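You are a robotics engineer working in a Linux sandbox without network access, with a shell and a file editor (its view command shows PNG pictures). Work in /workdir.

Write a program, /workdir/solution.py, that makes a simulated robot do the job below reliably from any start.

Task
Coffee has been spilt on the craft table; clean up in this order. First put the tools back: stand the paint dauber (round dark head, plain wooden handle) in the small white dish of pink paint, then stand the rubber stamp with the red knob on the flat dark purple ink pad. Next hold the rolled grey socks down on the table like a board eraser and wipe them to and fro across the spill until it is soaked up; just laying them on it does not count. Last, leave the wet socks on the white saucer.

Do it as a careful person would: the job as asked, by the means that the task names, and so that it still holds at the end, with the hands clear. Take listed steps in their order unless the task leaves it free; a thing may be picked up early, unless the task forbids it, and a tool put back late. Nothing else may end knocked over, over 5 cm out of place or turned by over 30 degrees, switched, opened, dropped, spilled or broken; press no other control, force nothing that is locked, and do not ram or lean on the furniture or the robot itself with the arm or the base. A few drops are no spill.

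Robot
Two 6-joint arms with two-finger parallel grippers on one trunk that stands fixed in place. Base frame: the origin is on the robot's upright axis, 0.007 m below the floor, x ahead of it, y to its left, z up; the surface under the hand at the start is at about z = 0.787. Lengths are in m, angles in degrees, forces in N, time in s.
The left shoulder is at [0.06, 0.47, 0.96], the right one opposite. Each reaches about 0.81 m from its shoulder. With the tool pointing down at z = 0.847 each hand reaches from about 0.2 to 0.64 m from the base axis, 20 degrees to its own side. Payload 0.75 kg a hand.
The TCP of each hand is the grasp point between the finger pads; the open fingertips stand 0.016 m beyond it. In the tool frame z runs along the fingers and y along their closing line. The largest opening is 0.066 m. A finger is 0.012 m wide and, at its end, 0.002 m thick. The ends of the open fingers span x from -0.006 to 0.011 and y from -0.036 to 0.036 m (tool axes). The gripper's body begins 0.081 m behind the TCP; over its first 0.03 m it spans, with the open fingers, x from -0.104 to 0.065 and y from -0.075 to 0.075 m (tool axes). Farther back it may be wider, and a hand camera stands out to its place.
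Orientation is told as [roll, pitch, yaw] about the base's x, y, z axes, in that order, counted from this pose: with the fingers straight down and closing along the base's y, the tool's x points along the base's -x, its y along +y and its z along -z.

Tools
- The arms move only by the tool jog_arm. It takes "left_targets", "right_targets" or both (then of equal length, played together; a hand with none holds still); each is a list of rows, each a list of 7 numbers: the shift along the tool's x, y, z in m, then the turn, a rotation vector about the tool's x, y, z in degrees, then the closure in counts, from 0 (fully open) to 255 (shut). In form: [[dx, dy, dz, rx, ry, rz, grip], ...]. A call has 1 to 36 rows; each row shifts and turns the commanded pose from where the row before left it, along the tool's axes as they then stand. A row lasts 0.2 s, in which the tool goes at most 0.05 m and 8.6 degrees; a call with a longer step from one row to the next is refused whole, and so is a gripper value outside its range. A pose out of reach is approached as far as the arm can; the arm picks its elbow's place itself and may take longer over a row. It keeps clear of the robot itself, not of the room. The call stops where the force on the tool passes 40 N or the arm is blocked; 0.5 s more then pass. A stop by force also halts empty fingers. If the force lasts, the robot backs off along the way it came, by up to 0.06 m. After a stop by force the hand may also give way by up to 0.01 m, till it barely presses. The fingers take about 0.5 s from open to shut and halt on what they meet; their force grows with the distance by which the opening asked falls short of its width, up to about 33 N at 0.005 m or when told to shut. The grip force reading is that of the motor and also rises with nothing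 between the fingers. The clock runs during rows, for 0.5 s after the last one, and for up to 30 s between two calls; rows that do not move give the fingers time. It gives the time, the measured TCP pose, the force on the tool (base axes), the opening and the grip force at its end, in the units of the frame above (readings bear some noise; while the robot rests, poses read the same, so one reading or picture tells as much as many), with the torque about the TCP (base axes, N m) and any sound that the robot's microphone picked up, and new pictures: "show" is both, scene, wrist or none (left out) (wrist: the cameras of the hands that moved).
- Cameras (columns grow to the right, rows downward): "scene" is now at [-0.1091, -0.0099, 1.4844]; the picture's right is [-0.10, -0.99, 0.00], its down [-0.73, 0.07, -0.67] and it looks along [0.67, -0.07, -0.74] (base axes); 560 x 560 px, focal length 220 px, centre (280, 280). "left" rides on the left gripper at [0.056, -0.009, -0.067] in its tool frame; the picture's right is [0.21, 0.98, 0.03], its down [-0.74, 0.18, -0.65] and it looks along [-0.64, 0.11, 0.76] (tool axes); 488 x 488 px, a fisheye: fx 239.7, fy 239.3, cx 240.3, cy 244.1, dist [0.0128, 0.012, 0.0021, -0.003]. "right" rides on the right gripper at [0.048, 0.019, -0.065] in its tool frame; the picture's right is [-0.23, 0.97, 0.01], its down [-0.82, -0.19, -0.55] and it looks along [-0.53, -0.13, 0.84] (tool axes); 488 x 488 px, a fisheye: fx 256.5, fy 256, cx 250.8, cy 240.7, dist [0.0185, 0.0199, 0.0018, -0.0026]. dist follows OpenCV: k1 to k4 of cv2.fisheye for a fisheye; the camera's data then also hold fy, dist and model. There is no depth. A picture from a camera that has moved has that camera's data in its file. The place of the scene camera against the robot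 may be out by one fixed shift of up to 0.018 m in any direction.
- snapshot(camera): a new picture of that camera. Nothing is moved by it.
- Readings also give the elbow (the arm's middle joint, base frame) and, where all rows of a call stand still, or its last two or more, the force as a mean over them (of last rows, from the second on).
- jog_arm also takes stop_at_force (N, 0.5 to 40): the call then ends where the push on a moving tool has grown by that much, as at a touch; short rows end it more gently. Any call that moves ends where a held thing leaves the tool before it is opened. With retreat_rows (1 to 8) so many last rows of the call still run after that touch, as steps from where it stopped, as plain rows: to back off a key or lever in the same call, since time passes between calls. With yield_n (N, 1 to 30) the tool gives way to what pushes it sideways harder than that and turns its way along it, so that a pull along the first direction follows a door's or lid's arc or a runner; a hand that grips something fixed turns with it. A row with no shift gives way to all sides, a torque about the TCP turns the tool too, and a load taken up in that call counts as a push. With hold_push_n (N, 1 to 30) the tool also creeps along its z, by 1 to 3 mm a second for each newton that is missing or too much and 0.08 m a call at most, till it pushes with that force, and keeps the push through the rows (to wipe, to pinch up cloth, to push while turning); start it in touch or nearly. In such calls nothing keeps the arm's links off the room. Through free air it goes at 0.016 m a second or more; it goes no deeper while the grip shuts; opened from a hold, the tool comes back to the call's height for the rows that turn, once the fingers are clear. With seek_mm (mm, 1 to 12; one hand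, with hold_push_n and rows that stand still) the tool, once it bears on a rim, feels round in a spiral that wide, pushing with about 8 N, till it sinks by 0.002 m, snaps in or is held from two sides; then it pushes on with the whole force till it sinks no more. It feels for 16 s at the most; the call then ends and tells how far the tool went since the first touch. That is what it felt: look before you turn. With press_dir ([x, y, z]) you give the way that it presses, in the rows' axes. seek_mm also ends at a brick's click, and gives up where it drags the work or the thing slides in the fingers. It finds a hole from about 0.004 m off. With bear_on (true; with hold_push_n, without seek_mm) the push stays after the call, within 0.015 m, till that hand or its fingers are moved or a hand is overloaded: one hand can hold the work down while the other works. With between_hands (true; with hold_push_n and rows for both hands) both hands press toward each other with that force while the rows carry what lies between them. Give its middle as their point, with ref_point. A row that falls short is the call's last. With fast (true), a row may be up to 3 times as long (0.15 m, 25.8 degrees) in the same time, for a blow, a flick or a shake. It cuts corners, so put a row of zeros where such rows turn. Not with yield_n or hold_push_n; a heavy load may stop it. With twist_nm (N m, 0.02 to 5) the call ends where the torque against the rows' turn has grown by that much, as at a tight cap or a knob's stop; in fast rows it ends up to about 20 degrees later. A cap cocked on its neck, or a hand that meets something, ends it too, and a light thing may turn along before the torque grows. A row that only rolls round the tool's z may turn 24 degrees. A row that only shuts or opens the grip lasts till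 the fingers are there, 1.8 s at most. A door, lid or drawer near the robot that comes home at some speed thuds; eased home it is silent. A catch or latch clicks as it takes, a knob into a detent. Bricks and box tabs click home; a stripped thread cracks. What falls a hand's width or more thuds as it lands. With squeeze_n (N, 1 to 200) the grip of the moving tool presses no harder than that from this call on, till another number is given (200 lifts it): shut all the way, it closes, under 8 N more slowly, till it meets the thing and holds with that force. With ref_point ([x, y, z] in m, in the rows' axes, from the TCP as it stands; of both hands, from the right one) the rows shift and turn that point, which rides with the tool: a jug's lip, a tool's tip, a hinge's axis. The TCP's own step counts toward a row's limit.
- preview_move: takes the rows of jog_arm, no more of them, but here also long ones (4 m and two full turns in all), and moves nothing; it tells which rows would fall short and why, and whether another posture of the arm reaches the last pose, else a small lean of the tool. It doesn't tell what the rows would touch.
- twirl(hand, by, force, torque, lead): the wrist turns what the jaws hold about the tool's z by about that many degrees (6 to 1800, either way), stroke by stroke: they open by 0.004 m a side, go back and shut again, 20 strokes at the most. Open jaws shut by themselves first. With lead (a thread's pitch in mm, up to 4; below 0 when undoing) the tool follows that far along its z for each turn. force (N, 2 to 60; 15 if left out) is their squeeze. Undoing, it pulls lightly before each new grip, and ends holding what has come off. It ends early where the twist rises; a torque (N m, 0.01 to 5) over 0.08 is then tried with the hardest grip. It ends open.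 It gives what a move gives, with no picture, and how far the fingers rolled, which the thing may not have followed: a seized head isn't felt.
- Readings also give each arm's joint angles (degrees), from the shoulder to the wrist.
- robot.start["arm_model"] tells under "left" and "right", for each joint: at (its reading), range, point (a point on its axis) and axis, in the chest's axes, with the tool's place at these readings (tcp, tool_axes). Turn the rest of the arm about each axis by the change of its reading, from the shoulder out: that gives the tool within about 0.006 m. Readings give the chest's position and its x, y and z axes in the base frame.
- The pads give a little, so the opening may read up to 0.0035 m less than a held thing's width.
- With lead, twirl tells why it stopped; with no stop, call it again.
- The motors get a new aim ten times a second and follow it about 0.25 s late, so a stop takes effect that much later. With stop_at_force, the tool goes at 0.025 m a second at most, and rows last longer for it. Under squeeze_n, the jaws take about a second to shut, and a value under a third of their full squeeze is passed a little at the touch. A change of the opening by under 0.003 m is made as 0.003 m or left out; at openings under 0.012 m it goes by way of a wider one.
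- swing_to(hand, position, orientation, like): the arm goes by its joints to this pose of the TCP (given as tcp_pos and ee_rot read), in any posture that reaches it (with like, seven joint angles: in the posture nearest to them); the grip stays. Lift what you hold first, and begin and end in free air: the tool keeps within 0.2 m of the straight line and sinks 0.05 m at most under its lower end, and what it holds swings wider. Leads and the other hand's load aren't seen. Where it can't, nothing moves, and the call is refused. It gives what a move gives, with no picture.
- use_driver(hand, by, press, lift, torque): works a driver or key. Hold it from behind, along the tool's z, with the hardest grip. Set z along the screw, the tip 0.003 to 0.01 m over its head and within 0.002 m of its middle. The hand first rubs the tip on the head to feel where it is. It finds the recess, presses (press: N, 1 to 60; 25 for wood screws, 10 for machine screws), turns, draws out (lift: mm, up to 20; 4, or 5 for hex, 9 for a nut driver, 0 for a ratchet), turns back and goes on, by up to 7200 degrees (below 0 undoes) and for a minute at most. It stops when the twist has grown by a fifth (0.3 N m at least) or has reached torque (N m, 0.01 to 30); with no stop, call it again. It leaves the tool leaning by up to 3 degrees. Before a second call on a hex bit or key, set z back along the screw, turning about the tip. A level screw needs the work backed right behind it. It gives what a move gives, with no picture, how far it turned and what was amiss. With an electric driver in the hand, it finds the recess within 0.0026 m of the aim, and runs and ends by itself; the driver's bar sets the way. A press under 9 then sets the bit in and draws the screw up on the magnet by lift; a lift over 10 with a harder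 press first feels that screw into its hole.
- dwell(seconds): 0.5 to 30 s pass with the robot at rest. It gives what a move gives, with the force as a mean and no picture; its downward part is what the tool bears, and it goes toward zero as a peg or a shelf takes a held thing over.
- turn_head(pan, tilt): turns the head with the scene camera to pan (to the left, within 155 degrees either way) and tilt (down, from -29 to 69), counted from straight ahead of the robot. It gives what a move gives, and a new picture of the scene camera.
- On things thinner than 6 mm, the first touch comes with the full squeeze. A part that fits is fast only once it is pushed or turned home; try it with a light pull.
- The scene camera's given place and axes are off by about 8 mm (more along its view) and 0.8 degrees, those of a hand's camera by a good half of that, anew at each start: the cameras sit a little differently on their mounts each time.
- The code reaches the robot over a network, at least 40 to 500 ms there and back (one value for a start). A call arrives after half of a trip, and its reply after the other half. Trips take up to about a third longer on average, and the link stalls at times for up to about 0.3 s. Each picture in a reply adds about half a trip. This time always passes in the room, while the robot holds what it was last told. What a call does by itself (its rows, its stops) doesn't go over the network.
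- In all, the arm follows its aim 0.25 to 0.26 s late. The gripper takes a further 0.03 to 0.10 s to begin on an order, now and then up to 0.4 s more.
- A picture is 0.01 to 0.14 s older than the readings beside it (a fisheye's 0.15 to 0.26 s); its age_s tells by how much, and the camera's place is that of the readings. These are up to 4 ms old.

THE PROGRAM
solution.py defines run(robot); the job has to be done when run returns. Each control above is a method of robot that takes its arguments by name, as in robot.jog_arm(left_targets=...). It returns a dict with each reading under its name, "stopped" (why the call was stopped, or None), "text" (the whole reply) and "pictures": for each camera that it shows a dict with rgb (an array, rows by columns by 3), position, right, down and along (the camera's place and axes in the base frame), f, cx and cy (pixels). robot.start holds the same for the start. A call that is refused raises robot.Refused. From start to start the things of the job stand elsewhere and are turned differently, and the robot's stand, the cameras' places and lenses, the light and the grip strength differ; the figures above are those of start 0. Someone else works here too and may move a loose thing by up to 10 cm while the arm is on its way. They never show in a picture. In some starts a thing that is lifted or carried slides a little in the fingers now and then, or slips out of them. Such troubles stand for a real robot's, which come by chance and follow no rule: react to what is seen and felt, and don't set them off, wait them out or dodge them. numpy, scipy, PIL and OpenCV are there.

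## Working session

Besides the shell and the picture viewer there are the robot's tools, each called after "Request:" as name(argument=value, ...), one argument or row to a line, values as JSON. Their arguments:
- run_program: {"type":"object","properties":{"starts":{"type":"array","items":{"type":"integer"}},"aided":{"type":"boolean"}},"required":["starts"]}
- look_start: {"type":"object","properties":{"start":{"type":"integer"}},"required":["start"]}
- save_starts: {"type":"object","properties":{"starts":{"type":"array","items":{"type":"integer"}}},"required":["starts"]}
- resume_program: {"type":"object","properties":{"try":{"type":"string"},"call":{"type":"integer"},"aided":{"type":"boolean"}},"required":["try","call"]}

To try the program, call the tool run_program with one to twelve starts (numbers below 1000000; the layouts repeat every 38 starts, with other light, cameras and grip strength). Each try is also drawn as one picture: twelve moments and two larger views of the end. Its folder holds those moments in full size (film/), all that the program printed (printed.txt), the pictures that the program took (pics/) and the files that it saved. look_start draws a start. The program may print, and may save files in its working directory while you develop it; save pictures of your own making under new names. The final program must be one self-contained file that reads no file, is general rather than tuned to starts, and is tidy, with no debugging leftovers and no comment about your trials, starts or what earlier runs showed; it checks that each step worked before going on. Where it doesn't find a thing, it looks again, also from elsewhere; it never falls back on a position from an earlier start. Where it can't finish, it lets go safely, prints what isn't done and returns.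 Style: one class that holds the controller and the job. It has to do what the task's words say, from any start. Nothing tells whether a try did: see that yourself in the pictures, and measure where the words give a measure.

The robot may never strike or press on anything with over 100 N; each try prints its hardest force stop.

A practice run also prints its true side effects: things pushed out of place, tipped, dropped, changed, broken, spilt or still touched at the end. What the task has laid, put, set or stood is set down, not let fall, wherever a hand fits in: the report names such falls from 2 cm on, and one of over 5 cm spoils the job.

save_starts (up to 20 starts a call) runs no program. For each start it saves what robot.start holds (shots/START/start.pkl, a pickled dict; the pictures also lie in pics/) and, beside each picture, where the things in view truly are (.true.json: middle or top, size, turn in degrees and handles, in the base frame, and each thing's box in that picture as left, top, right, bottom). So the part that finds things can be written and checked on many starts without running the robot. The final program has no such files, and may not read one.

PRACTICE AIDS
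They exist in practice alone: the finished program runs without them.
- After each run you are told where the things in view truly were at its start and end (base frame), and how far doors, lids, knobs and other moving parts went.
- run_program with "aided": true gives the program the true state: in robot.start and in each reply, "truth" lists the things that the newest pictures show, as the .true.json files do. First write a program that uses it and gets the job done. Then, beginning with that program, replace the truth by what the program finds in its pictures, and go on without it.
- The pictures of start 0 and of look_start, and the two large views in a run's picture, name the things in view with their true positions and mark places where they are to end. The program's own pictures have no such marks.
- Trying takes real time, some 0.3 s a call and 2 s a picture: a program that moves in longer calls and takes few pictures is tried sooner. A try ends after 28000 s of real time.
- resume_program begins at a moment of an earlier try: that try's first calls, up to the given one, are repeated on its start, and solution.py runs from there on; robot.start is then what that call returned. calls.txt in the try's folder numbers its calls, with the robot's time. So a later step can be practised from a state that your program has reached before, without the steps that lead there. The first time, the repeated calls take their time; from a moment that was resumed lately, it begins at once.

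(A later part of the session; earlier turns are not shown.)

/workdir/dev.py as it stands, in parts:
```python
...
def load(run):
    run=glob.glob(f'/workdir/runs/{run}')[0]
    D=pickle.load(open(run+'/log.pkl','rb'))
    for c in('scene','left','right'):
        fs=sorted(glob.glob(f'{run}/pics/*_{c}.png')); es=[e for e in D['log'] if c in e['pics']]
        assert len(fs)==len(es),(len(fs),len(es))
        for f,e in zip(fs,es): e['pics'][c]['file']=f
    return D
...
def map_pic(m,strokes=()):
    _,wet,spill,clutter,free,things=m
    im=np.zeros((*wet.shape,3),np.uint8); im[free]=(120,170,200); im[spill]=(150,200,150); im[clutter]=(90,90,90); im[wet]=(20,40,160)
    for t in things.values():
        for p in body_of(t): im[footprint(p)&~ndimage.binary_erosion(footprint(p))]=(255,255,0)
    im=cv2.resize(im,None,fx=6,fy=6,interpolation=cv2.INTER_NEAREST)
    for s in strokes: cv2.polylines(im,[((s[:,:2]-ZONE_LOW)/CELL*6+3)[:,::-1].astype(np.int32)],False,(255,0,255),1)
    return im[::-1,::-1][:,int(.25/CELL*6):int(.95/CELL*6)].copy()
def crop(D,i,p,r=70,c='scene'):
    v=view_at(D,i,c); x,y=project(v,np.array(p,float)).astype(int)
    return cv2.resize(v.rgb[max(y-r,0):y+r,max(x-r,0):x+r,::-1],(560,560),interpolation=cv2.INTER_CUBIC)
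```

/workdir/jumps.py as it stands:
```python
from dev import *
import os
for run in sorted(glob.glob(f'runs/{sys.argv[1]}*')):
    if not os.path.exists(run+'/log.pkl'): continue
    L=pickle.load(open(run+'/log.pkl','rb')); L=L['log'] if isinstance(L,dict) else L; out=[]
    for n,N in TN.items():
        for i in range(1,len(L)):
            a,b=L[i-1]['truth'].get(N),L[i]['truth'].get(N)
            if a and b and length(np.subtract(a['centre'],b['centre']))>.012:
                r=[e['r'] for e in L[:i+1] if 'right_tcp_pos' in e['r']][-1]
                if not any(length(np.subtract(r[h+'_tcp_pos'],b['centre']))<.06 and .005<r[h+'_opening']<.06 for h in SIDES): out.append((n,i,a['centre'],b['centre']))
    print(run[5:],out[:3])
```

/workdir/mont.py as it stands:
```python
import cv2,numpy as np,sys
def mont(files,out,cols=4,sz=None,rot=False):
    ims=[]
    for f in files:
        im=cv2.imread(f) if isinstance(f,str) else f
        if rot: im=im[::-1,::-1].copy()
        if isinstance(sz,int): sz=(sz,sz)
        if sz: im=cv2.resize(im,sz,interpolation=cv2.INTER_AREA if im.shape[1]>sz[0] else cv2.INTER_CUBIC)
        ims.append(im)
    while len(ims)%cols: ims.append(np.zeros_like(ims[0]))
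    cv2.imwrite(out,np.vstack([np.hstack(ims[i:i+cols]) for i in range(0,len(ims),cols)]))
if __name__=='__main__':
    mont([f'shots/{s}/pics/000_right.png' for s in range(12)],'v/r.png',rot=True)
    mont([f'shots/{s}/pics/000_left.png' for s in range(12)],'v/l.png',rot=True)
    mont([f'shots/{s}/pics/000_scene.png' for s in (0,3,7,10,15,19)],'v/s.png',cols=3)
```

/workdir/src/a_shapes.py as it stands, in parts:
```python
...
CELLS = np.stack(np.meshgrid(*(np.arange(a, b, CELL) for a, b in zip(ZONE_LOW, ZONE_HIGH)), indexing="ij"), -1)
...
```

View /workdir/v/a.png

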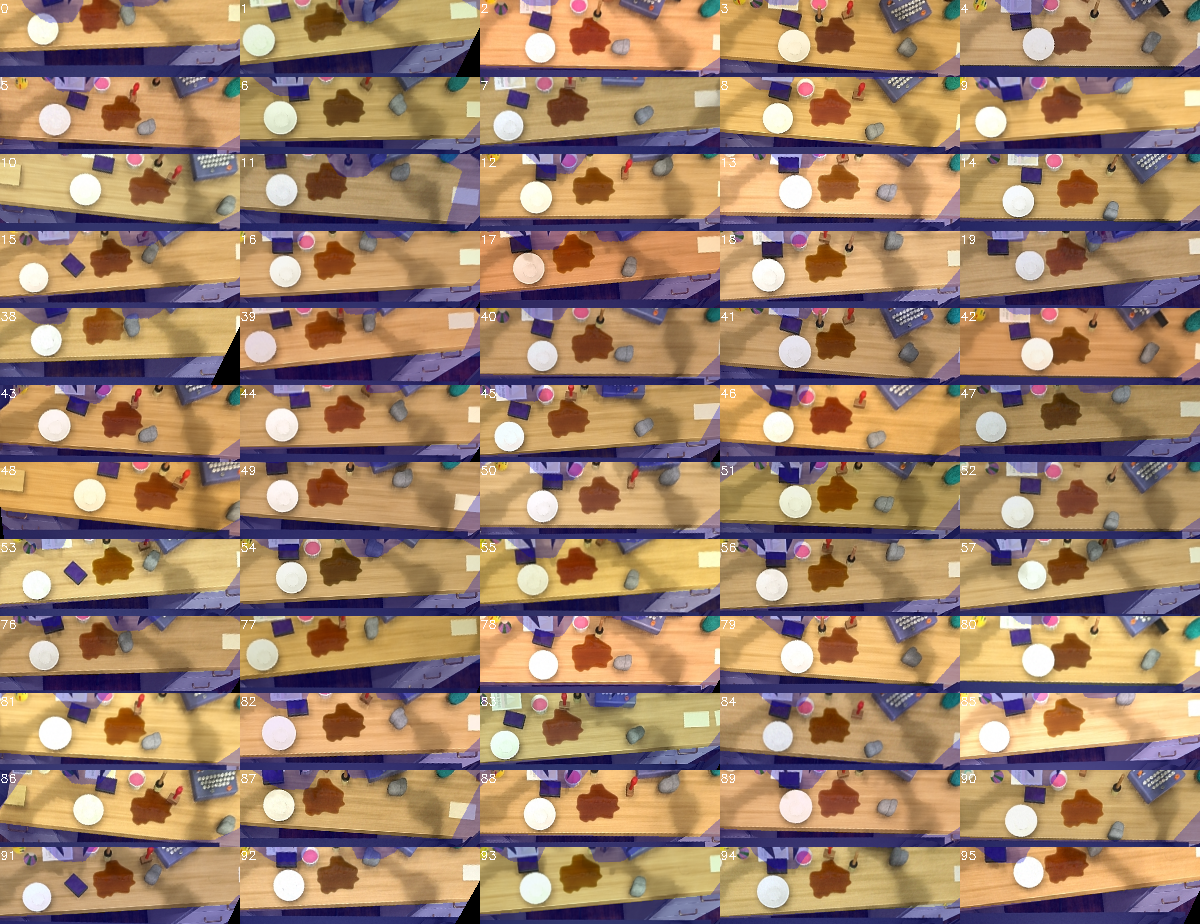

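Request:
run_program(
  starts=[53,56,88,49,85,48,42,95],
  aided=true,
)

```text
start 53: the program ran to its end; ended at 225 s after 101 calls; force stops 0; side effects: none; picture: runs/012_start53/film.png
truly, at the start (base frame, m): paint dauber middle [0.53, -0.077, 0.814], turned -141.0 degrees; dish of pink paint middle [0.571, 0.007, 0.783], turned 0.0 degrees; rubber stamp middle [0.516, -0.264, 0.807], turned -71.0 degrees; ink pad middle [0.384, 0.075, 0.779], turned -133.0 degrees; rolled socks middle [0.432, -0.296, 0.796], turned -121.0 degrees; saucer middle [0.317, 0.262, 0.78], turned 85.0 degrees; ticket in a laminating pouch middle [0.569, 0.173, 0.772], turned -176.0 degrees; badge blank with its print middle [0.514, 0.304, 0.774], turned 79.0 degrees; label maker q key middle [0.547, -0.334, 0.81], slid to -0.0 (shut 0.0, open 0.003); label maker w key middle [0.558, -0.349, 0.81], slid to -0.0 (shut 0.0, open 0.003); label maker power switch middle [0.589, -0.312, 0.813], slid to 0.0 (shut 0.0, open 0.014); label maker e key middle [0.568, -0.363, 0.81], slid to -0.0 (shut 0.0, open 0.003); badge blank with its print middle [0.574, 0.361, 0.774], turned 101.0 degrees; label maker middle [0.636, -0.416, 0.789], turned -55.0 degrees; badge blank with its print middle [0.6, 0.47, 0.774], turned -163.0 degrees; label tape cartridge middle [0.715, -0.383, 0.793], turned -55.0 degrees
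truly, at the end (base frame, m): paint dauber middle [0.567, 0.01, 0.819], turned -168.0 degrees; dish of pink paint middle [0.571, 0.007, 0.783], turned 0.0 degrees; rubber stamp middle [0.375, 0.093, 0.822], turned -93.0 degrees; ink pad middle [0.372, 0.089, 0.779], turned -146.0 degrees; rolled socks middle [0.313, 0.266, 0.808], turned 52.0 degrees; saucer middle [0.317, 0.262, 0.78], turned 85.0 degrees; plywood door sign middle [0.351, 0.587, 0.777], turned -86.0 degrees; label maker clear button middle [0.522, -0.413, 0.81], slid to -0.0 (shut 0.0, open 0.003); label maker v key middle [0.554, -0.417, 0.81], slid to -0.0 (shut 0.0, open 0.003); label maker print button middle [0.568, -0.479, 0.81], slid to -0.0 (shut 0.0, open 0.003); label maker b key middle [0.564, -0.432, 0.81], slid to -0.0 (shut 0.0, open 0.003); coaster with a transfer middle [0.514, 0.56, 0.773], turned -83.0 degrees; label maker n key middle [0.575, -0.447, 0.81], slid to -0.0 (shut 0.0, open 0.003); label maker f key middle [0.566, -0.398, 0.81], slid to -0.0 (shut 0.0, open 0.003); label maker g key middle [0.576, -0.412, 0.81], slid to -0.0 (shut 0.0, open 0.003); label maker m key middle [0.585, -0.461, 0.81], slid to -0.0 (shut 0.0, open 0.003)
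truly, parts that move: label maker q key slides from 0 (shut) to 3 (open) mm: -0 at the start, -0 to -0 on the way, -0 at the end; label maker w key slides from 0 (shut) to 3 (open) mm: -0 at the start, -0 to -0 on the way, -0 at the end; label maker power switch slides from 0 (shut) to 14 (open) mm: 0 at the start, 0 to 0 on the way, 0 at the end; label maker e key slides from 0 (shut) to 3 (open) mm: -0 at the start, -0 to -0 on the way, -0 at the end; label maker a key slides from 0 (shut) to 3 (open) mm: -0 at the start, -0 to -0 on the way, -0 at the end; label maker s key slides from 0 (shut) to 3 (open) mm: -0 at the start, -0 to -0 on the way, -0 at the end; label maker z key slides from 0 (shut) to 3 (open) mm: -0 at the start, -0 to -0 on the way, -0 at the end; label maker d key slides from 0 (shut) to 3 (open) mm: -0 at the start, -0 to -0 on the way, -0 at the end
Done.

start 56: the program ran to its end; ended at 251 s after 117 calls; force stops 0; side effects: none; picture: runs/012_start56/film.png
truly, at the start (base frame, m): paint dauber middle [0.45, -0.212, 0.817], turned 35.0 degrees; dish of pink paint middle [0.49, 0.026, 0.787], turned -26.0 degrees; rubber stamp middle [0.511, -0.098, 0.81], turned 75.0 degrees; ink pad middle [0.456, 0.157, 0.782], turned 91.0 degrees; rolled socks middle [0.482, -0.43, 0.799], turned 175.0 degrees; saucer middle [0.322, 0.173, 0.784], turned 89.0 degrees; ticket in a laminating pouch middle [0.544, 0.179, 0.775], turned -176.0 degrees; label maker clear button middle [0.571, -0.32, 0.813], slid to -0.0 (shut 0.0, open 0.003); badge blank with its print middle [0.525, 0.326, 0.777], turned 168.0 degrees
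truly, at the end (base frame, m): paint dauber middle [0.487, 0.028, 0.822], turned 20.0 degrees; dish of pink paint middle [0.49, 0.026, 0.787], turned -26.0 degrees; rubber stamp middle [0.46, 0.153, 0.826], turned 107.0 degrees; ink pad middle [0.457, 0.156, 0.782], turned 91.0 degrees; rolled socks middle [0.326, 0.169, 0.809], turned -141.0 degrees; saucer middle [0.324, 0.172, 0.784], turned 88.0 degrees; plywood door sign middle [0.33, 0.596, 0.78], turned -86.0 degrees; badge blank with its print middle [0.477, 0.461, 0.777], turned -179.0 degrees; coaster with a transfer middle [0.493, 0.566, 0.776], turned -83.0 degrees; label maker print button middle [0.559, -0.399, 0.813], slid to -0.0 (shut 0.0, open 0.003); label maker m key middle [0.584, -0.398, 0.813], slid to -0.0 (shut 0.0, open 0.003); label maker n key middle [0.586, -0.38, 0.813], slid to -0.0 (shut 0.0, open 0.003); badge blank with its print middle [0.566, 0.42, 0.777], turned 96.0 degrees; badge blank with its print middle [0.525, 0.326, 0.777], turned 168.0 degrees; label maker k key middle [0.603, -0.41, 0.813], slid to -0.0 (shut 0.0, open 0.003); label maker b key middle [0.589, -0.362, 0.813], slid to -0.0 (shut 0.0, open 0.003)
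truly, parts that move: label maker clear button slides from 0 (shut) to 3 (open) mm: -0 at the start, -0 to -0 on the way, -0 at the end; heat press heat dial turns from 0 (shut) to 120 (open) degrees: 0 at the start, 0 to 0 on the way, 0 at the end; label maker z key slides from 0 (shut) to 3 (open) mm: -0 at the start, -0 to -0 on the way, -0 at the end; label maker x key slides from 0 (shut) to 3 (open) mm: -0 at the start, -0 to -0 on the way, -0 at the end; label maker c key slides from 0 (shut) to 3 (open) mm: -0 at the start, -0 to -0 on the way, -0 at the end; label maker v key slides from 0 (shut) to 3 (open) mm: -0 at the start, -0 to -0 on the way, -0 at the end; label maker s key slides from 0 (shut) to 3 (open) mm: -0 at the start, -0 to -0 on the way, -0 at the end; label maker d key slides from 0 (shut) to 3 (open) mm: -0 at the start, -0 to -0 on the way, -0 at the end
Done.

start 88: the program ran to its end; ended at 193 s after 80 calls; force stops 0; side effects: none; picture: runs/012_start88/film.png
truly, at the start (base frame, m): paint dauber middle [0.533, -0.118, 0.823], turned 65.0 degrees; dish of pink paint middle [0.503, -0.017, 0.793], turned -27.0 degrees; rubber stamp middle [0.444, -0.288, 0.817], turned 178.0 degrees; ink pad middle [0.456, 0.093, 0.788], turned -93.0 degrees; rolled socks middle [0.454, -0.46, 0.806], turned 11.0 degrees; saucer middle [0.326, 0.141, 0.791], turned -104.0 degrees; label maker clear button middle [0.519, -0.387, 0.819], slid to -0.0 (shut 0.0, open 0.003); label maker print button middle [0.527, -0.466, 0.819], slid to -0.0 (shut 0.0, open 0.003); label maker v key middle [0.545, -0.405, 0.819], slid to -0.0 (shut 0.0, open 0.003); label maker c key middle [0.544, -0.387, 0.819], slid to -0.0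 (shut 0.0, open 0.003); label maker b key middle [0.547, -0.423, 0.819], slid to -0.0 (shut 0.0, open 0.003); label maker x key middle [0.542, -0.37, 0.819], slid to -0.0 (shut 0.0, open 0.003); label maker n key middle [0.549, -0.441, 0.819], slid to -0.0 (shut 0.0, open 0.003); label maker z key middle [0.54, -0.352, 0.819], slid to -0.0 (shut 0.0, open 0.003); label maker m key middle [0.55, -0.459, 0.819], slid to -0.0 (shut 0.0, open 0.003); label maker f key middle [0.565, -0.395, 0.819], slid to -0.0 (shut 0.0, open 0.003)
truly, at the end (base frame, m): paint dauber middle [0.5, -0.017, 0.829], turned 57.0 degrees; dish of pink paint middle [0.503, -0.017, 0.793], turned -27.0 degrees; rubber stamp middle [0.463, 0.097, 0.832], turned 149.0 degrees; ink pad middle [0.456, 0.093, 0.788], turned -93.0 degrees; rolled socks middle [0.326, 0.149, 0.816], turned 159.0 degrees; saucer middle [0.325, 0.144, 0.791], turned -108.0 degrees; plywood door sign middle [0.378, 0.565, 0.787], turned -91.0 degrees; label maker print button middle [0.527, -0.466, 0.819], slid to -0.0 (shut 0.0, open 0.003); label maker clear button middle [0.519, -0.387, 0.819], slid to -0.0 (shut 0.0, open 0.003); label maker n key middle [0.549, -0.441, 0.819], slid to -0.0 (shut 0.0, open 0.003); label maker m key middle [0.55, -0.459, 0.819], slid to -0.0 (shut 0.0, open 0.003); label maker b key middle [0.547, -0.423, 0.819], slid to -0.0 (shut 0.0, open 0.003); label maker v key middle [0.545, -0.405, 0.819], slid to -0.0 (shut 0.0, open 0.003); label maker c key middle [0.544, -0.387, 0.819], slid to -0.0 (shut 0.0, open 0.003); label maker j key middle [0.57, -0.448, 0.819], slid to -0.0 (shut 0.0, open 0.003); label maker h key middle [0.569, -0.43, 0.819], slid to -0.0 (shut 0.0, open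 0.003)
truly, parts that move: label maker clear button slides from 0 (shut) to 3 (open) mm: -0 at the start, -0 to -0 on the way, -0 at the end; label maker print button slides from 0 (shut) to 3 (open) mm: -0 at the start, -0 to -0 on the way, -0 at the end; label maker v key slides from 0 (shut) to 3 (open) mm: -0 at the start, -0 to -0 on the way, -0 at the end; label maker c key slides from 0 (shut) to 3 (open) mm: -0 at the start, -0 to -0 on the way, -0 at the end; label maker b key slides from 0 (shut) to 3 (open) mm: -0 at the start, -0 to -0 on the way, -0 at the end; label maker x key slides from 0 (shut) to 3 (open) mm: -0 at the start, -0 to -0 on the way, -0 at the end; label maker n key slides from 0 (shut) to 3 (open) mm: -0 at the start, -0 to -0 on the way, -0 at the end; label maker z key slides from 0 (shut) to 3 (open) mm: -0 at the start, -0 to -0 on the way, -0 at the end
Done.

start 49: the program ran to its end; ended at 287 s after 117 calls; force stops 0; side effects: none; picture: runs/012_start49/film.png
truly, at the start (base frame, m): paint dauber middle [0.48, -0.084, 0.818], turned 101.0 degrees; dish of pink paint middle [0.548, 0.104, 0.788], turned 128.0 degrees; rubber stamp middle [0.543, -0.001, 0.811], turned -39.0 degrees; ink pad middle [0.498, 0.262, 0.783], turned 95.0 degrees; rolled socks middle [0.429, -0.324, 0.8], turned 7.0 degrees; saucer middle [0.35, 0.23, 0.785], turned -80.0 degrees; label maker z key middle [0.512, -0.219, 0.814], slid to -0.0 (shut 0.0, open 0.003); label maker clear button middle [0.5, -0.258, 0.814], slid to -0.0 (shut 0.0, open 0.003); label maker a key middle [0.529, -0.203, 0.814], slid to -0.0 (shut 0.0, open 0.003); label maker x key middle [0.518, -0.236, 0.814], slid to -0.0 (shut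 0.0, open 0.003); label maker s key middle [0.535, -0.22, 0.814], slid to -0.0 (shut 0.0, open 0.003); label maker q key middle [0.546, -0.188, 0.814], slid to -0.0 (shut 0.0, open 0.003); label maker c key middle [0.524, -0.253, 0.814], slid to -0.0 (shut 0.0, open 0.003); label maker w key middle [0.552, -0.205, 0.814], slid to -0.0 (shut 0.0, open 0.003); label maker d key middle [0.541, -0.237, 0.814], slid to -0.0 (shut 0.0, open 0.003); label maker v key middle [0.53, -0.27, 0.814], slid to -0.0 (shut 0.0, open 0.003)
truly, at the end (base frame, m): paint dauber middle [0.547, 0.099, 0.823], turned 162.0 degrees; dish of pink paint middle [0.548, 0.104, 0.788], turned 128.0 degrees; rubber stamp middle [0.504, 0.264, 0.827], turned 10.0 degrees; ink pad middle [0.498, 0.262, 0.783], turned 95.0 degrees; rolled socks middle [0.354, 0.228, 0.812], turned 49.0 degrees; saucer middle [0.351, 0.229, 0.785], turned -80.0 degrees; yarn ball middle [0.516, -0.549, 0.81], turned 22.0 degrees; gift card middle [0.339, -0.658, 0.776], turned -96.0 degrees; badge blank with its print middle [0.567, 0.505, 0.778], turned 98.0 degrees; plywood door sign middle [0.427, 0.719, 0.781], turned -94.0 degrees; label maker p key middle [0.599, -0.341, 0.814], slid to -0.0 (shut 0.0, open 0.003); knitting mill yarn guide middle [0.644, -0.67, 0.957], slid to 0.0 (shut 0.0, open 0.014); rubber stamp middle [0.494, -0.748, 0.811], turned -94.0 degrees; label maker middle [0.609, -0.292, 0.793], turned -71.0 degrees; ticket in a laminating pouch middle [0.585, 0.279, 0.776], turned 176.0 degrees; coaster with a transfer middle [0.585, 0.669, 0.777], turned -91.0 degrees
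truly, parts that move: label maker z key slides from 0 (shut) to 3 (open) mm: -0 at the start, -0 to -0 on the way, -0 at the end; label maker clear button slides from 0 (shut) to 3 (open) mm: -0 at the start, -0 to -0 on the way, -0 at the end; label maker a key slides from 0 (shut) to 3 (open) mm: -0 at the start, -0 to -0 on the way, -0 at the end; label maker x key slides from 0 (shut) to 3 (open) mm: -0 at the start, -0 to -0 on the way, -0 at the end; label maker s key slides from 0 (shut) to 3 (open) mm: -0 at the start, -0 to -0 on the way, -0 at the end; label maker q key slides from 0 (shut) to 3 (open) mm: -0 at the start, -0 to -0 on the way, -0 at the end; label maker c key slides from 0 (shut) to 3 (open) mm: -0 at the start, -0 to -0 on the way, -0 at the end; label maker w key slides from 0 (shut) to 3 (open) mm: -0 at the start, -0 to -0 on the way, -0 at the end
Done.

start 85: the program ran to its end; ended at 504 s after 214 calls; force stops 0; side effects: none; picture: runs/012_start85/film.png
truly, at the start (base frame, m): paint dauber middle [0.554, -0.045, 0.813], turned 180.0 degrees; dish of pink paint middle [0.527, 0.047, 0.782], turned 112.0 degrees; rubber stamp middle [0.602, -0.097, 0.806], turned -148.0 degrees; ink pad middle [0.479, 0.18, 0.778], turned 100.0 degrees; rolled socks middle [0.496, -0.356, 0.795], turned 7.0 degrees; saucer middle [0.329, 0.277, 0.78], turned 176.0 degrees; label maker clear button middle [0.582, -0.304, 0.809], slid to -0.0 (shut 0.0, open 0.003); label maker print button middle [0.594, -0.383, 0.809], slid to -0.0 (shut 0.0, open 0.003); ticket in a laminating pouch middle [0.574, 0.217, 0.771], turned -176.0 degrees
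truly, at the end (base frame, m): paint dauber middle [0.528, 0.055, 0.817], turned -151.0 degrees; dish of pink paint middle [0.531, 0.056, 0.782], turned 106.0 degrees; rubber stamp middle [0.487, 0.184, 0.821], turned -84.0 degrees; ink pad middle [0.481, 0.179, 0.778], turned 100.0 degrees; rolled socks middle [0.521, -0.465, 0.795], turned -90.0 degrees; saucer middle [0.329, 0.277, 0.78], turned 176.0 degrees; plywood door sign middle [0.36, 0.634, 0.776], turned -86.0 degrees; badge blank with its print middle [0.557, 0.439, 0.773], turned 164.0 degrees; coaster with a transfer middle [0.522, 0.605, 0.772], turned -83.0 degrees; label maker print button middle [0.594, -0.383, 0.809], slid to -0.0 (shut 0.0, open 0.003); badge blank with its print middle [0.533, 0.324, 0.773], turned 144.0 degrees; label maker m key middle [0.617, -0.375, 0.809], slid to -0.0 (shut 0.0, open 0.003); label maker n key middle [0.615, -0.357, 0.809], slid to -0.0 (shut 0.0, open 0.003); badge blank with its print middle [0.611, 0.51, 0.773], turned 167.0 degrees; yarn ball middle [0.615, -0.612, 0.805], turned 29.0 degrees; label maker j key middle [0.637, -0.363, 0.809], slid to -0.0 (shut 0.0, open 0.003)
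truly, parts that move: label maker clear button slides from 0 (shut) to 3 (open) mm: -0 at the start, -0 to -0 on the way, -0 at the end; label maker print button slides from 0 (shut) to 3 (open) mm: -0 at the start, -0 to -0 on the way, -0 at the end; label maker z key slides from 0 (shut) to 3 (open) mm: -0 at the start, -0 to -0 on the way, -0 at the end; label maker a key slides from 0 (shut) to 3 (open) mm: -0 at the start, -0 to -0 on the way, -0 at the end; label maker q key slides from 0 (shut) to 3 (open) mm: -0 at the start, -0 to -0 on the way, -0 at the end; label maker x key slides from 0 (shut) to 3 (open) mm: -0 at the start, -0 to -0 on the way, -0 at the end; label maker s key slides from 0 (shut) to 3 (open) mm: -0 at the start, -0 to -0 on the way, -0 at the end; label maker w key slides from 0 (shut) to 3 (open) mm: -0 at the start, -0 to -0 on the way, -0 at the end
socks: no way was found to reach it or its place
socks: no way was found to reach it or its place
socks: no way was found to reach it or its place
Not done: the socks not on the saucer; the coffee not soaked up

start 48: the program ran to its end; ended at 448 s after 176 calls; force stops 0; side effects: none; picture: runs/012_start48/film.png
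truly, at the start (base frame, m): paint dauber middle [0.469, -0.332, 0.831], turned 105.0 degrees; dish of pink paint middle [0.498, -0.223, 0.801], turned -112.0 degrees; rubber stamp middle [0.408, -0.407, 0.825], turned 63.0 degrees; ink pad middle [0.48, -0.076, 0.797], turned 79.0 degrees; rolled socks middle [0.272, -0.655, 0.814], turned -114.0 degrees; saucer middle [0.348, 0.011, 0.799], turned -84.0 degrees; plywood door sign middle [0.431, 0.398, 0.795], turned -96.0 degrees; ticket in a laminating pouch middle [0.45, 0.572, 0.789], turned -96.0 degrees; label maker a key middle [0.46, -0.526, 0.828], slid to -0.0 (shut 0.0, open 0.003); label maker z key middle [0.44, -0.538, 0.828], slid to -0.0 (shut 0.0, open 0.003); label maker q key middle [0.479, -0.513, 0.828], slid to -0.0 (shut 0.0, open 0.003); coaster with a transfer middle [0.597, 0.445, 0.791], turned -100.0 degrees; label maker s key middle [0.463, -0.543, 0.828], slid to -0.0 (shut 0.0, open 0.003); label maker x key middle [0.444, -0.556, 0.828], slid to -0.0 (shut 0.0, open 0.003); label maker w key middle [0.482, -0.531, 0.828], slid to -0.0 (shut 0.0, open 0.003); label maker clear button middle [0.422, -0.575, 0.828], slid to -0.0 (shut 0.0, open 0.003)
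truly, at the end (base frame, m): paint dauber middle [0.503, -0.191, 0.837], turned 105.0 degrees; dish of pink paint middle [0.501, -0.189, 0.801], turned -141.0 degrees; rubber stamp middle [0.487, -0.073, 0.841], turned 100.0 degrees; ink pad middle [0.482, -0.074, 0.797], turned 79.0 degrees; rolled socks middle [0.352, 0.016, 0.824], turned -35.0 degrees; saucer middle [0.348, 0.012, 0.799], turned -84.0 degrees; label maker z key middle [0.44, -0.538, 0.828], slid to -0.0 (shut 0.0, open 0.003); label maker clear button middle [0.422, -0.575, 0.828], slid to -0.0 (shut 0.0, open 0.003); label maker a key middle [0.46, -0.526, 0.828], slid to -0.0 (shut 0.0, open 0.003); label maker x key middle [0.444, -0.556, 0.828], slid to -0.0 (shut 0.0, open 0.003); label maker s key middle [0.463, -0.543, 0.828], slid to -0.0 (shut 0.0, open 0.003); label maker q key middle [0.479, -0.513, 0.828], slid to -0.0 (shut 0.0, open 0.003); label maker c key middle [0.447, -0.574, 0.828], slid to -0.0 (shut 0.0, open 0.003); label maker d key middle [0.466, -0.561, 0.828], slid to -0.0 (shut 0.0, open 0.003); label maker w key middle [0.482, -0.531, 0.828], slid to -0.0 (shut 0.0, open 0.003); label maker v key middle [0.45, -0.591, 0.828], slid to -0.0 (shut 0.0, open 0.003)
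truly, parts that move: label maker a key slides from 0 (shut) to 3 (open) mm: -0 at the start, -0 to -0 on the way, -0 at the end; label maker z key slides from 0 (shut) to 3 (open) mm: -0 at the start, -0 to -0 on the way, -0 at the end; label maker q key slides from 0 (shut) to 3 (open) mm: -0 at the start, -0 to -0 on the way, -0 at the end; label maker s key slides from 0 (shut) to 3 (open) mm: -0 at the start, -0 to -0 on the way, -0 at the end; label maker x key slides from 0 (shut) to 3 (open) mm: -0 at the start, -0 to -0 on the way, -0 at the end; label maker w key slides from 0 (shut) to 3 (open) mm: -0 at the start, -0 to -0 on the way, -0 at the end; label maker clear button slides from 0 (shut) to 3 (open) mm: -0 at the start, -0 to -0 on the way, -0 at the end; label maker d key slides from 0 (shut) to 3 (open) mm: -0 at the start, -0 to -0 on the way, -0 at the end
dauber: the dish was not found
dauber: the dish was not found
dauber: the dish was not found
Not done: the dauber not on the dish

start 42: the program ran to its end; ended at 238 s after 115 calls; force stops 0; side effects: none; picture: runs/012_start42/film.png
truly, at the start (base frame, m): paint dauber middle [0.44, -0.21, 0.816], turned 173.0 degrees; dish of pink paint middle [0.494, -0.004, 0.786], turned 6.0 degrees; rubber stamp middle [0.533, -0.166, 0.81], turned -118.0 degrees; ink pad middle [0.417, 0.14, 0.781], turned 98.0 degrees; rolled socks middle [0.301, -0.474, 0.799], turned 62.0 degrees; saucer middle [0.299, 0.053, 0.784], turned -110.0 degrees; ticket in a laminating pouch middle [0.52, 0.166, 0.774], turned 180.0 degrees; label maker print button middle [0.469, -0.385, 0.813], slid to -0.0 (shut 0.0, open 0.003); label maker m key middle [0.487, -0.402, 0.813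], slid to -0.0 (shut 0.0, open 0.003); label maker n key middle [0.502, -0.391, 0.813], slid to -0.0 (shut 0.0, open 0.003); label maker clear button middle [0.533, -0.338, 0.813], slid to -0.0 (shut 0.0, open 0.003); label maker b key middle [0.516, -0.38, 0.813], slid to -0.0 (shut 0.0, open 0.003); label maker l key middle [0.478, -0.435, 0.813], slid to -0.0 (shut 0.0, open 0.003); label maker k key middle [0.493, -0.424, 0.813], slid to -0.0 (shut 0.0, open 0.003); label maker v key middle [0.531, -0.369, 0.813], slid to -0.0 (shut 0.0, open 0.003); label maker j key middle [0.507, -0.413, 0.813], slid to -0.0 (shut 0.0, open 0.003)
truly, at the end (base frame, m): paint dauber middle [0.492, -0.004, 0.821], turned -167.0 degrees; dish of pink paint middle [0.494, -0.004, 0.786], turned 6.0 degrees; rubber stamp middle [0.427, 0.144, 0.825], turned -152.0 degrees; ink pad middle [0.417, 0.139, 0.781], turned 98.0 degrees; rolled socks middle [0.302, 0.059, 0.809], turned 152.0 degrees; saucer middle [0.3, 0.055, 0.784], turned -108.0 degrees; label maker l key middle [0.478, -0.435, 0.813], slid to -0.0 (shut 0.0, open 0.003); label maker p key middle [0.484, -0.457, 0.813], slid to -0.0 (shut 0.0, open 0.003); label maker print button middle [0.469, -0.385, 0.813], slid to -0.0 (shut 0.0, open 0.003); label maker k key middle [0.493, -0.424, 0.813], slid to -0.0 (shut 0.0, open 0.003); label maker o key middle [0.498, -0.446, 0.813], slid to -0.0 (shut 0.0, open 0.003); label maker m key middle [0.487, -0.402, 0.813], slid to -0.0 (shut 0.0, open 0.003); plywood door sign middle [0.337, 0.597, 0.78], turned -90.0 degrees; label maker i key middle [0.512, -0.435, 0.813], slid to -0.0 (shut 0.0, open 0.003); label maker j key middle [0.507, -0.413, 0.813], slid to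 -0.0 (shut 0.0, open 0.003); label maker n key middle [0.502, -0.391, 0.813], slid to -0.0 (shut 0.0, open 0.003)
truly, parts that move: label maker print button slides from 0 (shut) to 3 (open) mm: -0 at the start, -0 to -0 on the way, -0 at the end; label maker m key slides from 0 (shut) to 3 (open) mm: -0 at the start, -0 to -0 on the way, -0 at the end; label maker n key slides from 0 (shut) to 3 (open) mm: -0 at the start, -0 to -0 on the way, -0 at the end; label maker clear button slides from 0 (shut) to 3 (open) mm: -0 at the start, -0 to -0 on the way, -0 at the end; label maker b key slides from 0 (shut) to 3 (open) mm: -0 at the start, -0 to -0 on the way, -0 at the end; label maker l key slides from 0 (shut) to 3 (open) mm: -0 at the start, -0 to -0 on the way, -0 at the end; label maker k key slides from 0 (shut) to 3 (open) mm: -0 at the start, -0 to -0 on the way, -0 at the end; label maker v key slides from 0 (shut) to 3 (open) mm: -0 at the start, -0 to -0 on the way, -0 at the end
Done.

start 95: the program ran to its end; ended at 269 s after 106 calls; force stops 0; side effects: none; picture: runs/012_start95/film.png
truly, at the start (base frame, m): paint dauber middle [0.55, -0.087, 0.823], turned -121.0 degrees; dish of pink paint middle [0.578, 0.026, 0.793], turned -141.0 degrees; rubber stamp middle [0.538, -0.264, 0.817], turned 19.0 degrees; ink pad middle [0.473, 0.24, 0.789], turned -89.0 degrees; rolled socks middle [0.498, -0.213, 0.806], turned -63.0 degrees; saucer middle [0.379, 0.085, 0.79], turned 100.0 degrees; ticket in a laminating pouch middle [0.57, 0.199, 0.781], turned -173.0 degrees; badge blank with its print middle [0.588, 0.333, 0.783], turned 145.0 degrees; label maker z key middle [0.569, -0.344, 0.82], slid to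 -0.0 (shut 0.0, open 0.003); label maker clear button middle [0.556, -0.383, 0.82], slid to -0.0 (shut 0.0, open 0.003); label maker x key middle [0.574, -0.361, 0.82], slid to -0.0 (shut 0.0, open 0.003); label maker c key middle [0.579, -0.379, 0.82], slid to -0.0 (shut 0.0, open 0.003); label maker v key middle [0.585, -0.396, 0.82], slid to -0.0 (shut 0.0, open 0.003)
truly, at the end (base frame, m): paint dauber middle [0.573, 0.025, 0.829], turned -72.0 degrees; dish of pink paint middle [0.578, 0.026, 0.793], turned -141.0 degrees; rubber stamp middle [0.474, 0.236, 0.832], turned 102.0 degrees; ink pad middle [0.473, 0.241, 0.789], turned -88.0 degrees; rolled socks middle [0.371, 0.099, 0.819], turned -29.0 degrees; saucer middle [0.379, 0.085, 0.79], turned 99.0 degrees; plywood door sign middle [0.334, 0.604, 0.787], turned -83.0 degrees; coaster with a transfer middle [0.498, 0.583, 0.783], turned -80.0 degrees; label maker clear button middle [0.556, -0.383, 0.82], slid to -0.0 (shut 0.0, open 0.003); label maker print button middle [0.578, -0.459, 0.82], slid to -0.0 (shut 0.0, open 0.003); label maker v key middle [0.585, -0.396, 0.82], slid to -0.0 (shut 0.0, open 0.003); label maker c key middle [0.579, -0.379, 0.82], slid to -0.0 (shut 0.0, open 0.003); label maker b key middle [0.59, -0.413, 0.82], slid to -0.0 (shut 0.0, open 0.003); label maker x key middle [0.574, -0.361, 0.82], slid to -0.0 (shut 0.0, open 0.003); label maker n key middle [0.595, -0.431, 0.82], slid to -0.0 (shut 0.0, open 0.003); badge blank with its print middle [0.566, 0.49, 0.783], turned -164.0 degrees
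truly, parts that move: label maker z key slides from 0 (shut) to 3 (open) mm: -0 at the start, -0 to -0 on the way, -0 at the end; label maker clear button slides from 0 (shut) to 3 (open) mm: -0 at the start, -0 to -0 on the way, -0 at the end; label maker x key slides from 0 (shut) to 3 (open) mm: -0 at the start, -0 to -0 on the way, -0 at the end; label maker c key slides from 0 (shut) to 3 (open) mm: -0 at the start, -0 to -0 on the way, -0 at the end; label maker v key slides from 0 (shut) to 3 (open) mm: -0 at the start, -0 to -0 on the way, -0 at the end; label maker b key slides from 0 (shut) to 3 (open) mm: -0 at the start, -0 to -0 on the way, -0 at the end; label maker n key slides from 0 (shut) to 3 (open) mm: -0 at the start, -0 to -0 on the way, -0 at the end; label maker m key slides from 0 (shut) to 3 (open) mm: -0 at the start, -0 to -0 on the way, -0 at the end
Done.
```

```bash
cd /workdir && python3 summ.py 012; python3 jumps.py 012; cat tr.py
```

```text
012_start42 t238.0 picks da st so wet [5, 0, 0] Fmax 31 lowhand {} lowscene {} gone [] off [2, 11, 4] pushed {}
012_start48 t447.7 picks da st so da da da wet [0, 0, 0, 0, 0, 0, 0, 0, 0, 0, 0, 0, 0, 0, 0, 0] Fmax 33 lowhand {} lowscene {} gone ['soc', 'dis', 'dis', 'dis', 'dis', 'dis', 'dis', 'dis', 'dis', 'dis', 'dis', 'dis', 'dis', 'dis', 'dis', 'dis', 'dis', 'dis'] off [2, 5, 5] pushed {'dish of pink paint': 34, 'ink pad': 2}
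     xx pick LookupError('the dish was not found')
     xx pick LookupError('the dish was not found')
     xx pick LookupError('the dish was not found')
012_start49 t286.6 picks da st so so wet [20, 21, 0, 0] Fmax 30 lowhand {} lowscene {} gone [] off [5, 6, 3] pushed {}
012_start53 t224.8 picks da st so so wet [0, 0, 0] Fmax 31 lowhand {} lowscene {} gone [] off [5, 5, 5] pushed {'ink pad': 18}
012_start56 t250.7 picks da st st so so wet [0, 0, 0] Fmax 27 lowhand {} lowscene {} gone [] off [3, 4, 3] pushed {}
012_start85 tNone picks da st st so so so so wet [125, 64, 48, 24, 24, 24, 24] Fmax 29 lowhand {} lowscene {} gone [] off [3, 7, 766] pushed {'dish of pink paint': 9}
     xx pick LookupError('no way was found to reach it or its place')
     xx pick LookupError('no way was found to reach it or its place')
     xx pick LookupError('no way was found to reach it or its place')
012_start88 t192.8 picks da st so wet [0, 0] Fmax 31 lowhand {} lowscene {} gone [] off [3, 8, 5] pushed {'saucer': 3}
012_start95 t268.3 picks da st st so wet [0, 0] Fmax 32 lowhand {'soc': 0.81} lowscene {} gone [] off [5, 5, 16] pushed {}
012_start42 []
012_start48 [('dauber', 62, [0.505, -0.222, 0.837], [0.5, -0.211, 0.837]), ('dauber', 63, [0.5, -0.211, 0.837], [0.503, -0.191, 0.837]), ('dish', 62, [0.498, -0.223, 0.801], [0.498, -0.208, 0.801])]
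012_start49 []
012_start53 [('stamp', 61, [0.387, 0.079, 0.822], [0.375, 0.093, 0.822]), ('pad', 61, [0.384, 0.074, 0.779], [0.372, 0.089, 0.779])]
012_start56 []
012_start85 [('dauber', 104, [0.521, 0.042, 0.818], [0.528, 0.055, 0.817])]
012_start88 []
012_start95 []
import sys,re,pickle,glob
# tr.py run from to [name]: compact trace with the true pose of a thing
run=glob.glob('/workdir/runs/'+sys.argv[1])[0]; a,b=int(sys.argv[2]),int(sys.argv[3]); D=pickle.load(open(run+'/log.pkl','rb'))
TN={'d':'paint dauber','s':'rubber stamp','k':'rolled socks'}; n=TN.get(sys.argv[4]) if len(sys.argv)>4 else None; brief=len(sys.argv)>5
i=0; last=None
for l in open(run+'/trace.txt'):
    m=re.search(r'(?:#|!! )(\d+)',l); i=int(m[1]) if m else i
    if not a<=i<=b or re.match(r' {3,}xx',l) or 'set_grip' in l or '1.05' in l or l.strip().startswith('wet') and n!=TN['k']: continue
    l=re.sub(r'play \[.*?\] bias \[.*?\] |RuntimeError|\(the readings.*| truetilt \d+','',l.strip()); l=re.sub(r'(\d\d+|[1-9])\.\d{3}',r'\1',l); l=re.sub(r' +',' ',l).replace('[ ','[').replace('0.','.').replace(':there',':')
    ch=''
    if n and n in D['log'][i]['truth']:
        t=D['log'][i]['truth'][n]; cur=f" T{t['centre']} {t['tilt']}".replace('0.','.').replace(',','')
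        if cur!=last: ch=last=cur
    if brief and ' miss ' in l and not ch: continue
    print(l[:150]+ch)
```

```bash
cd /workdir && python3 tr.py 012_start48 48 70 k; cat > t22.py <<'EOF'
from dev import *
ims=[]
for run in sys.argv[1:]:
    D=load(run); M=D['maps']
    for k,m in enumerate(M):
        if len(m)==2 and m[1]:
            prev=[x for x in M[:k] if len(x)>2][-1]
            im=map_pic(prev,m[1]); cv2.putText(im,f'{run} #{m[0]}',(5,25),0,.8,(255,255,255),2); ims.append(im)
            ims.append(crop(D,prev[0],np.r_[CELLS[prev[2]].mean(0),.78],60))
mont(ims,'v/a.png',4,380)
EOF
python3 t22.py 012_start48 012_start53 012_start85
```

```text
#48 r to [.327 -.414 .848 11 9] miss [-4.1 -1.7 -1.5] F8 op .037 T[.315 -.419 .835] 3
#49 r to [.327 -.414 .844 11 9] miss [-3. -1.4 -2.3] F9 op .037 T[.316 -.419 .83] 3
#50 r to [.327 -.414 .84 11 9] miss [-3.2 -1. -1.9] F8 op .037 T[.316 -.418 .827] 3
#51 r to [.327 -.414 .836 11 9] miss [-3.5 -1. -1.3] F9 op .037 T[.316 -.418 .823] 3
#52 r to [.327 -.414 .832 11 9] miss [-3.4 -1. -1.7] F8 op .037 T[.316 -.419 .819] 3
#53 r to [.327 -.414 .828 11 9] miss [-2.8 -.8 -.9] F14 op .037 T[.316 -.419 .816] 3
#54 r to [.327 -.414 .824 11 9] miss [-.3 -.4 1.8] F20 op .037 T[.319 -.418 .814] 1
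#55 r to [.359 -.419 .819 9 9] miss [-1. 2.6 5.9] F33 op .0367 T[.35 -.42 .814] 1
#56 r to [.316 -.307 .818 32 9] miss [1.5 7.8 6.9] F24 op .037 T[.312 -.31 .814] 1
#57 r to [.345 -.288 .818 32 9] miss [8.1 -2.9 6.9] F21 op .0367 T[.348 -.302 .814] 0
#58 r to [.387 -.385 .818 14.48 9] miss [2.2 8.8 7.2] F22 op .037 T[.382 -.381 .814] 1
#59 r to [.321 -.203 .818 45 9] miss [11.7 -.6 6.7] F17 op .0367 T[.33 -.219 .814] 0
#60 r to [.436 -.391 .817 11 9] miss [.8 -2.1 6.6] F29 op .0367 T[.429 -.398 .814] 1
#61 r to [.371 -.206 .817 40 9] miss [-.7 12.1 7.4] F20 op .037 T[.367 -.207 .814] 1
#62 r to [.451 -.261 .817 27 9] miss [1.5 -8.3 6.6] F16 op .037 T[.456 -.28 .814] 0
#63 r to [.482 -.335 .817 17 9] miss [3.3 11.3 7.3] F19 op .037 T[.478 -.33 .814] 1
#63 t15.3 > survey
#64 r to [.485 -.324 .859 17 9] miss [-1. -3.7 -8.5] F12 op .0367 T[.477 -.334 .84] 2
#65 r to [.329 -.569 .862 -20 9] miss [4.9 2.3 -1.8] F10 op .0367 T[.328 -.559 .85] 2
#66 scene dau:moved.89 sta:.89 dis:gone pad:hidden sau:.99
<dauber [.55 -.217 .786] m.89 v1.00 lean 0 yaw 5 err [47. -26. -7.]>
wet 0 of 1205
#66 t156.7 > search_with_hands dish
#67 l to [.452 .07 .94 -45 8. ] miss [.9 2.2 -5.9] F26 op .0661
#68 t166.2 > deliver
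#70 r to [.348 .038 .867 55 9] miss [5.6 -4.1 .2] F9 op .0367 T[.355 .015 .857] 1
#70 scene dau:hidden sta:hidden dis:gone pad:hidden sau:hidden
#70 t176.3 > lower_to_touch right [.348 .038 .832 55 9]
```

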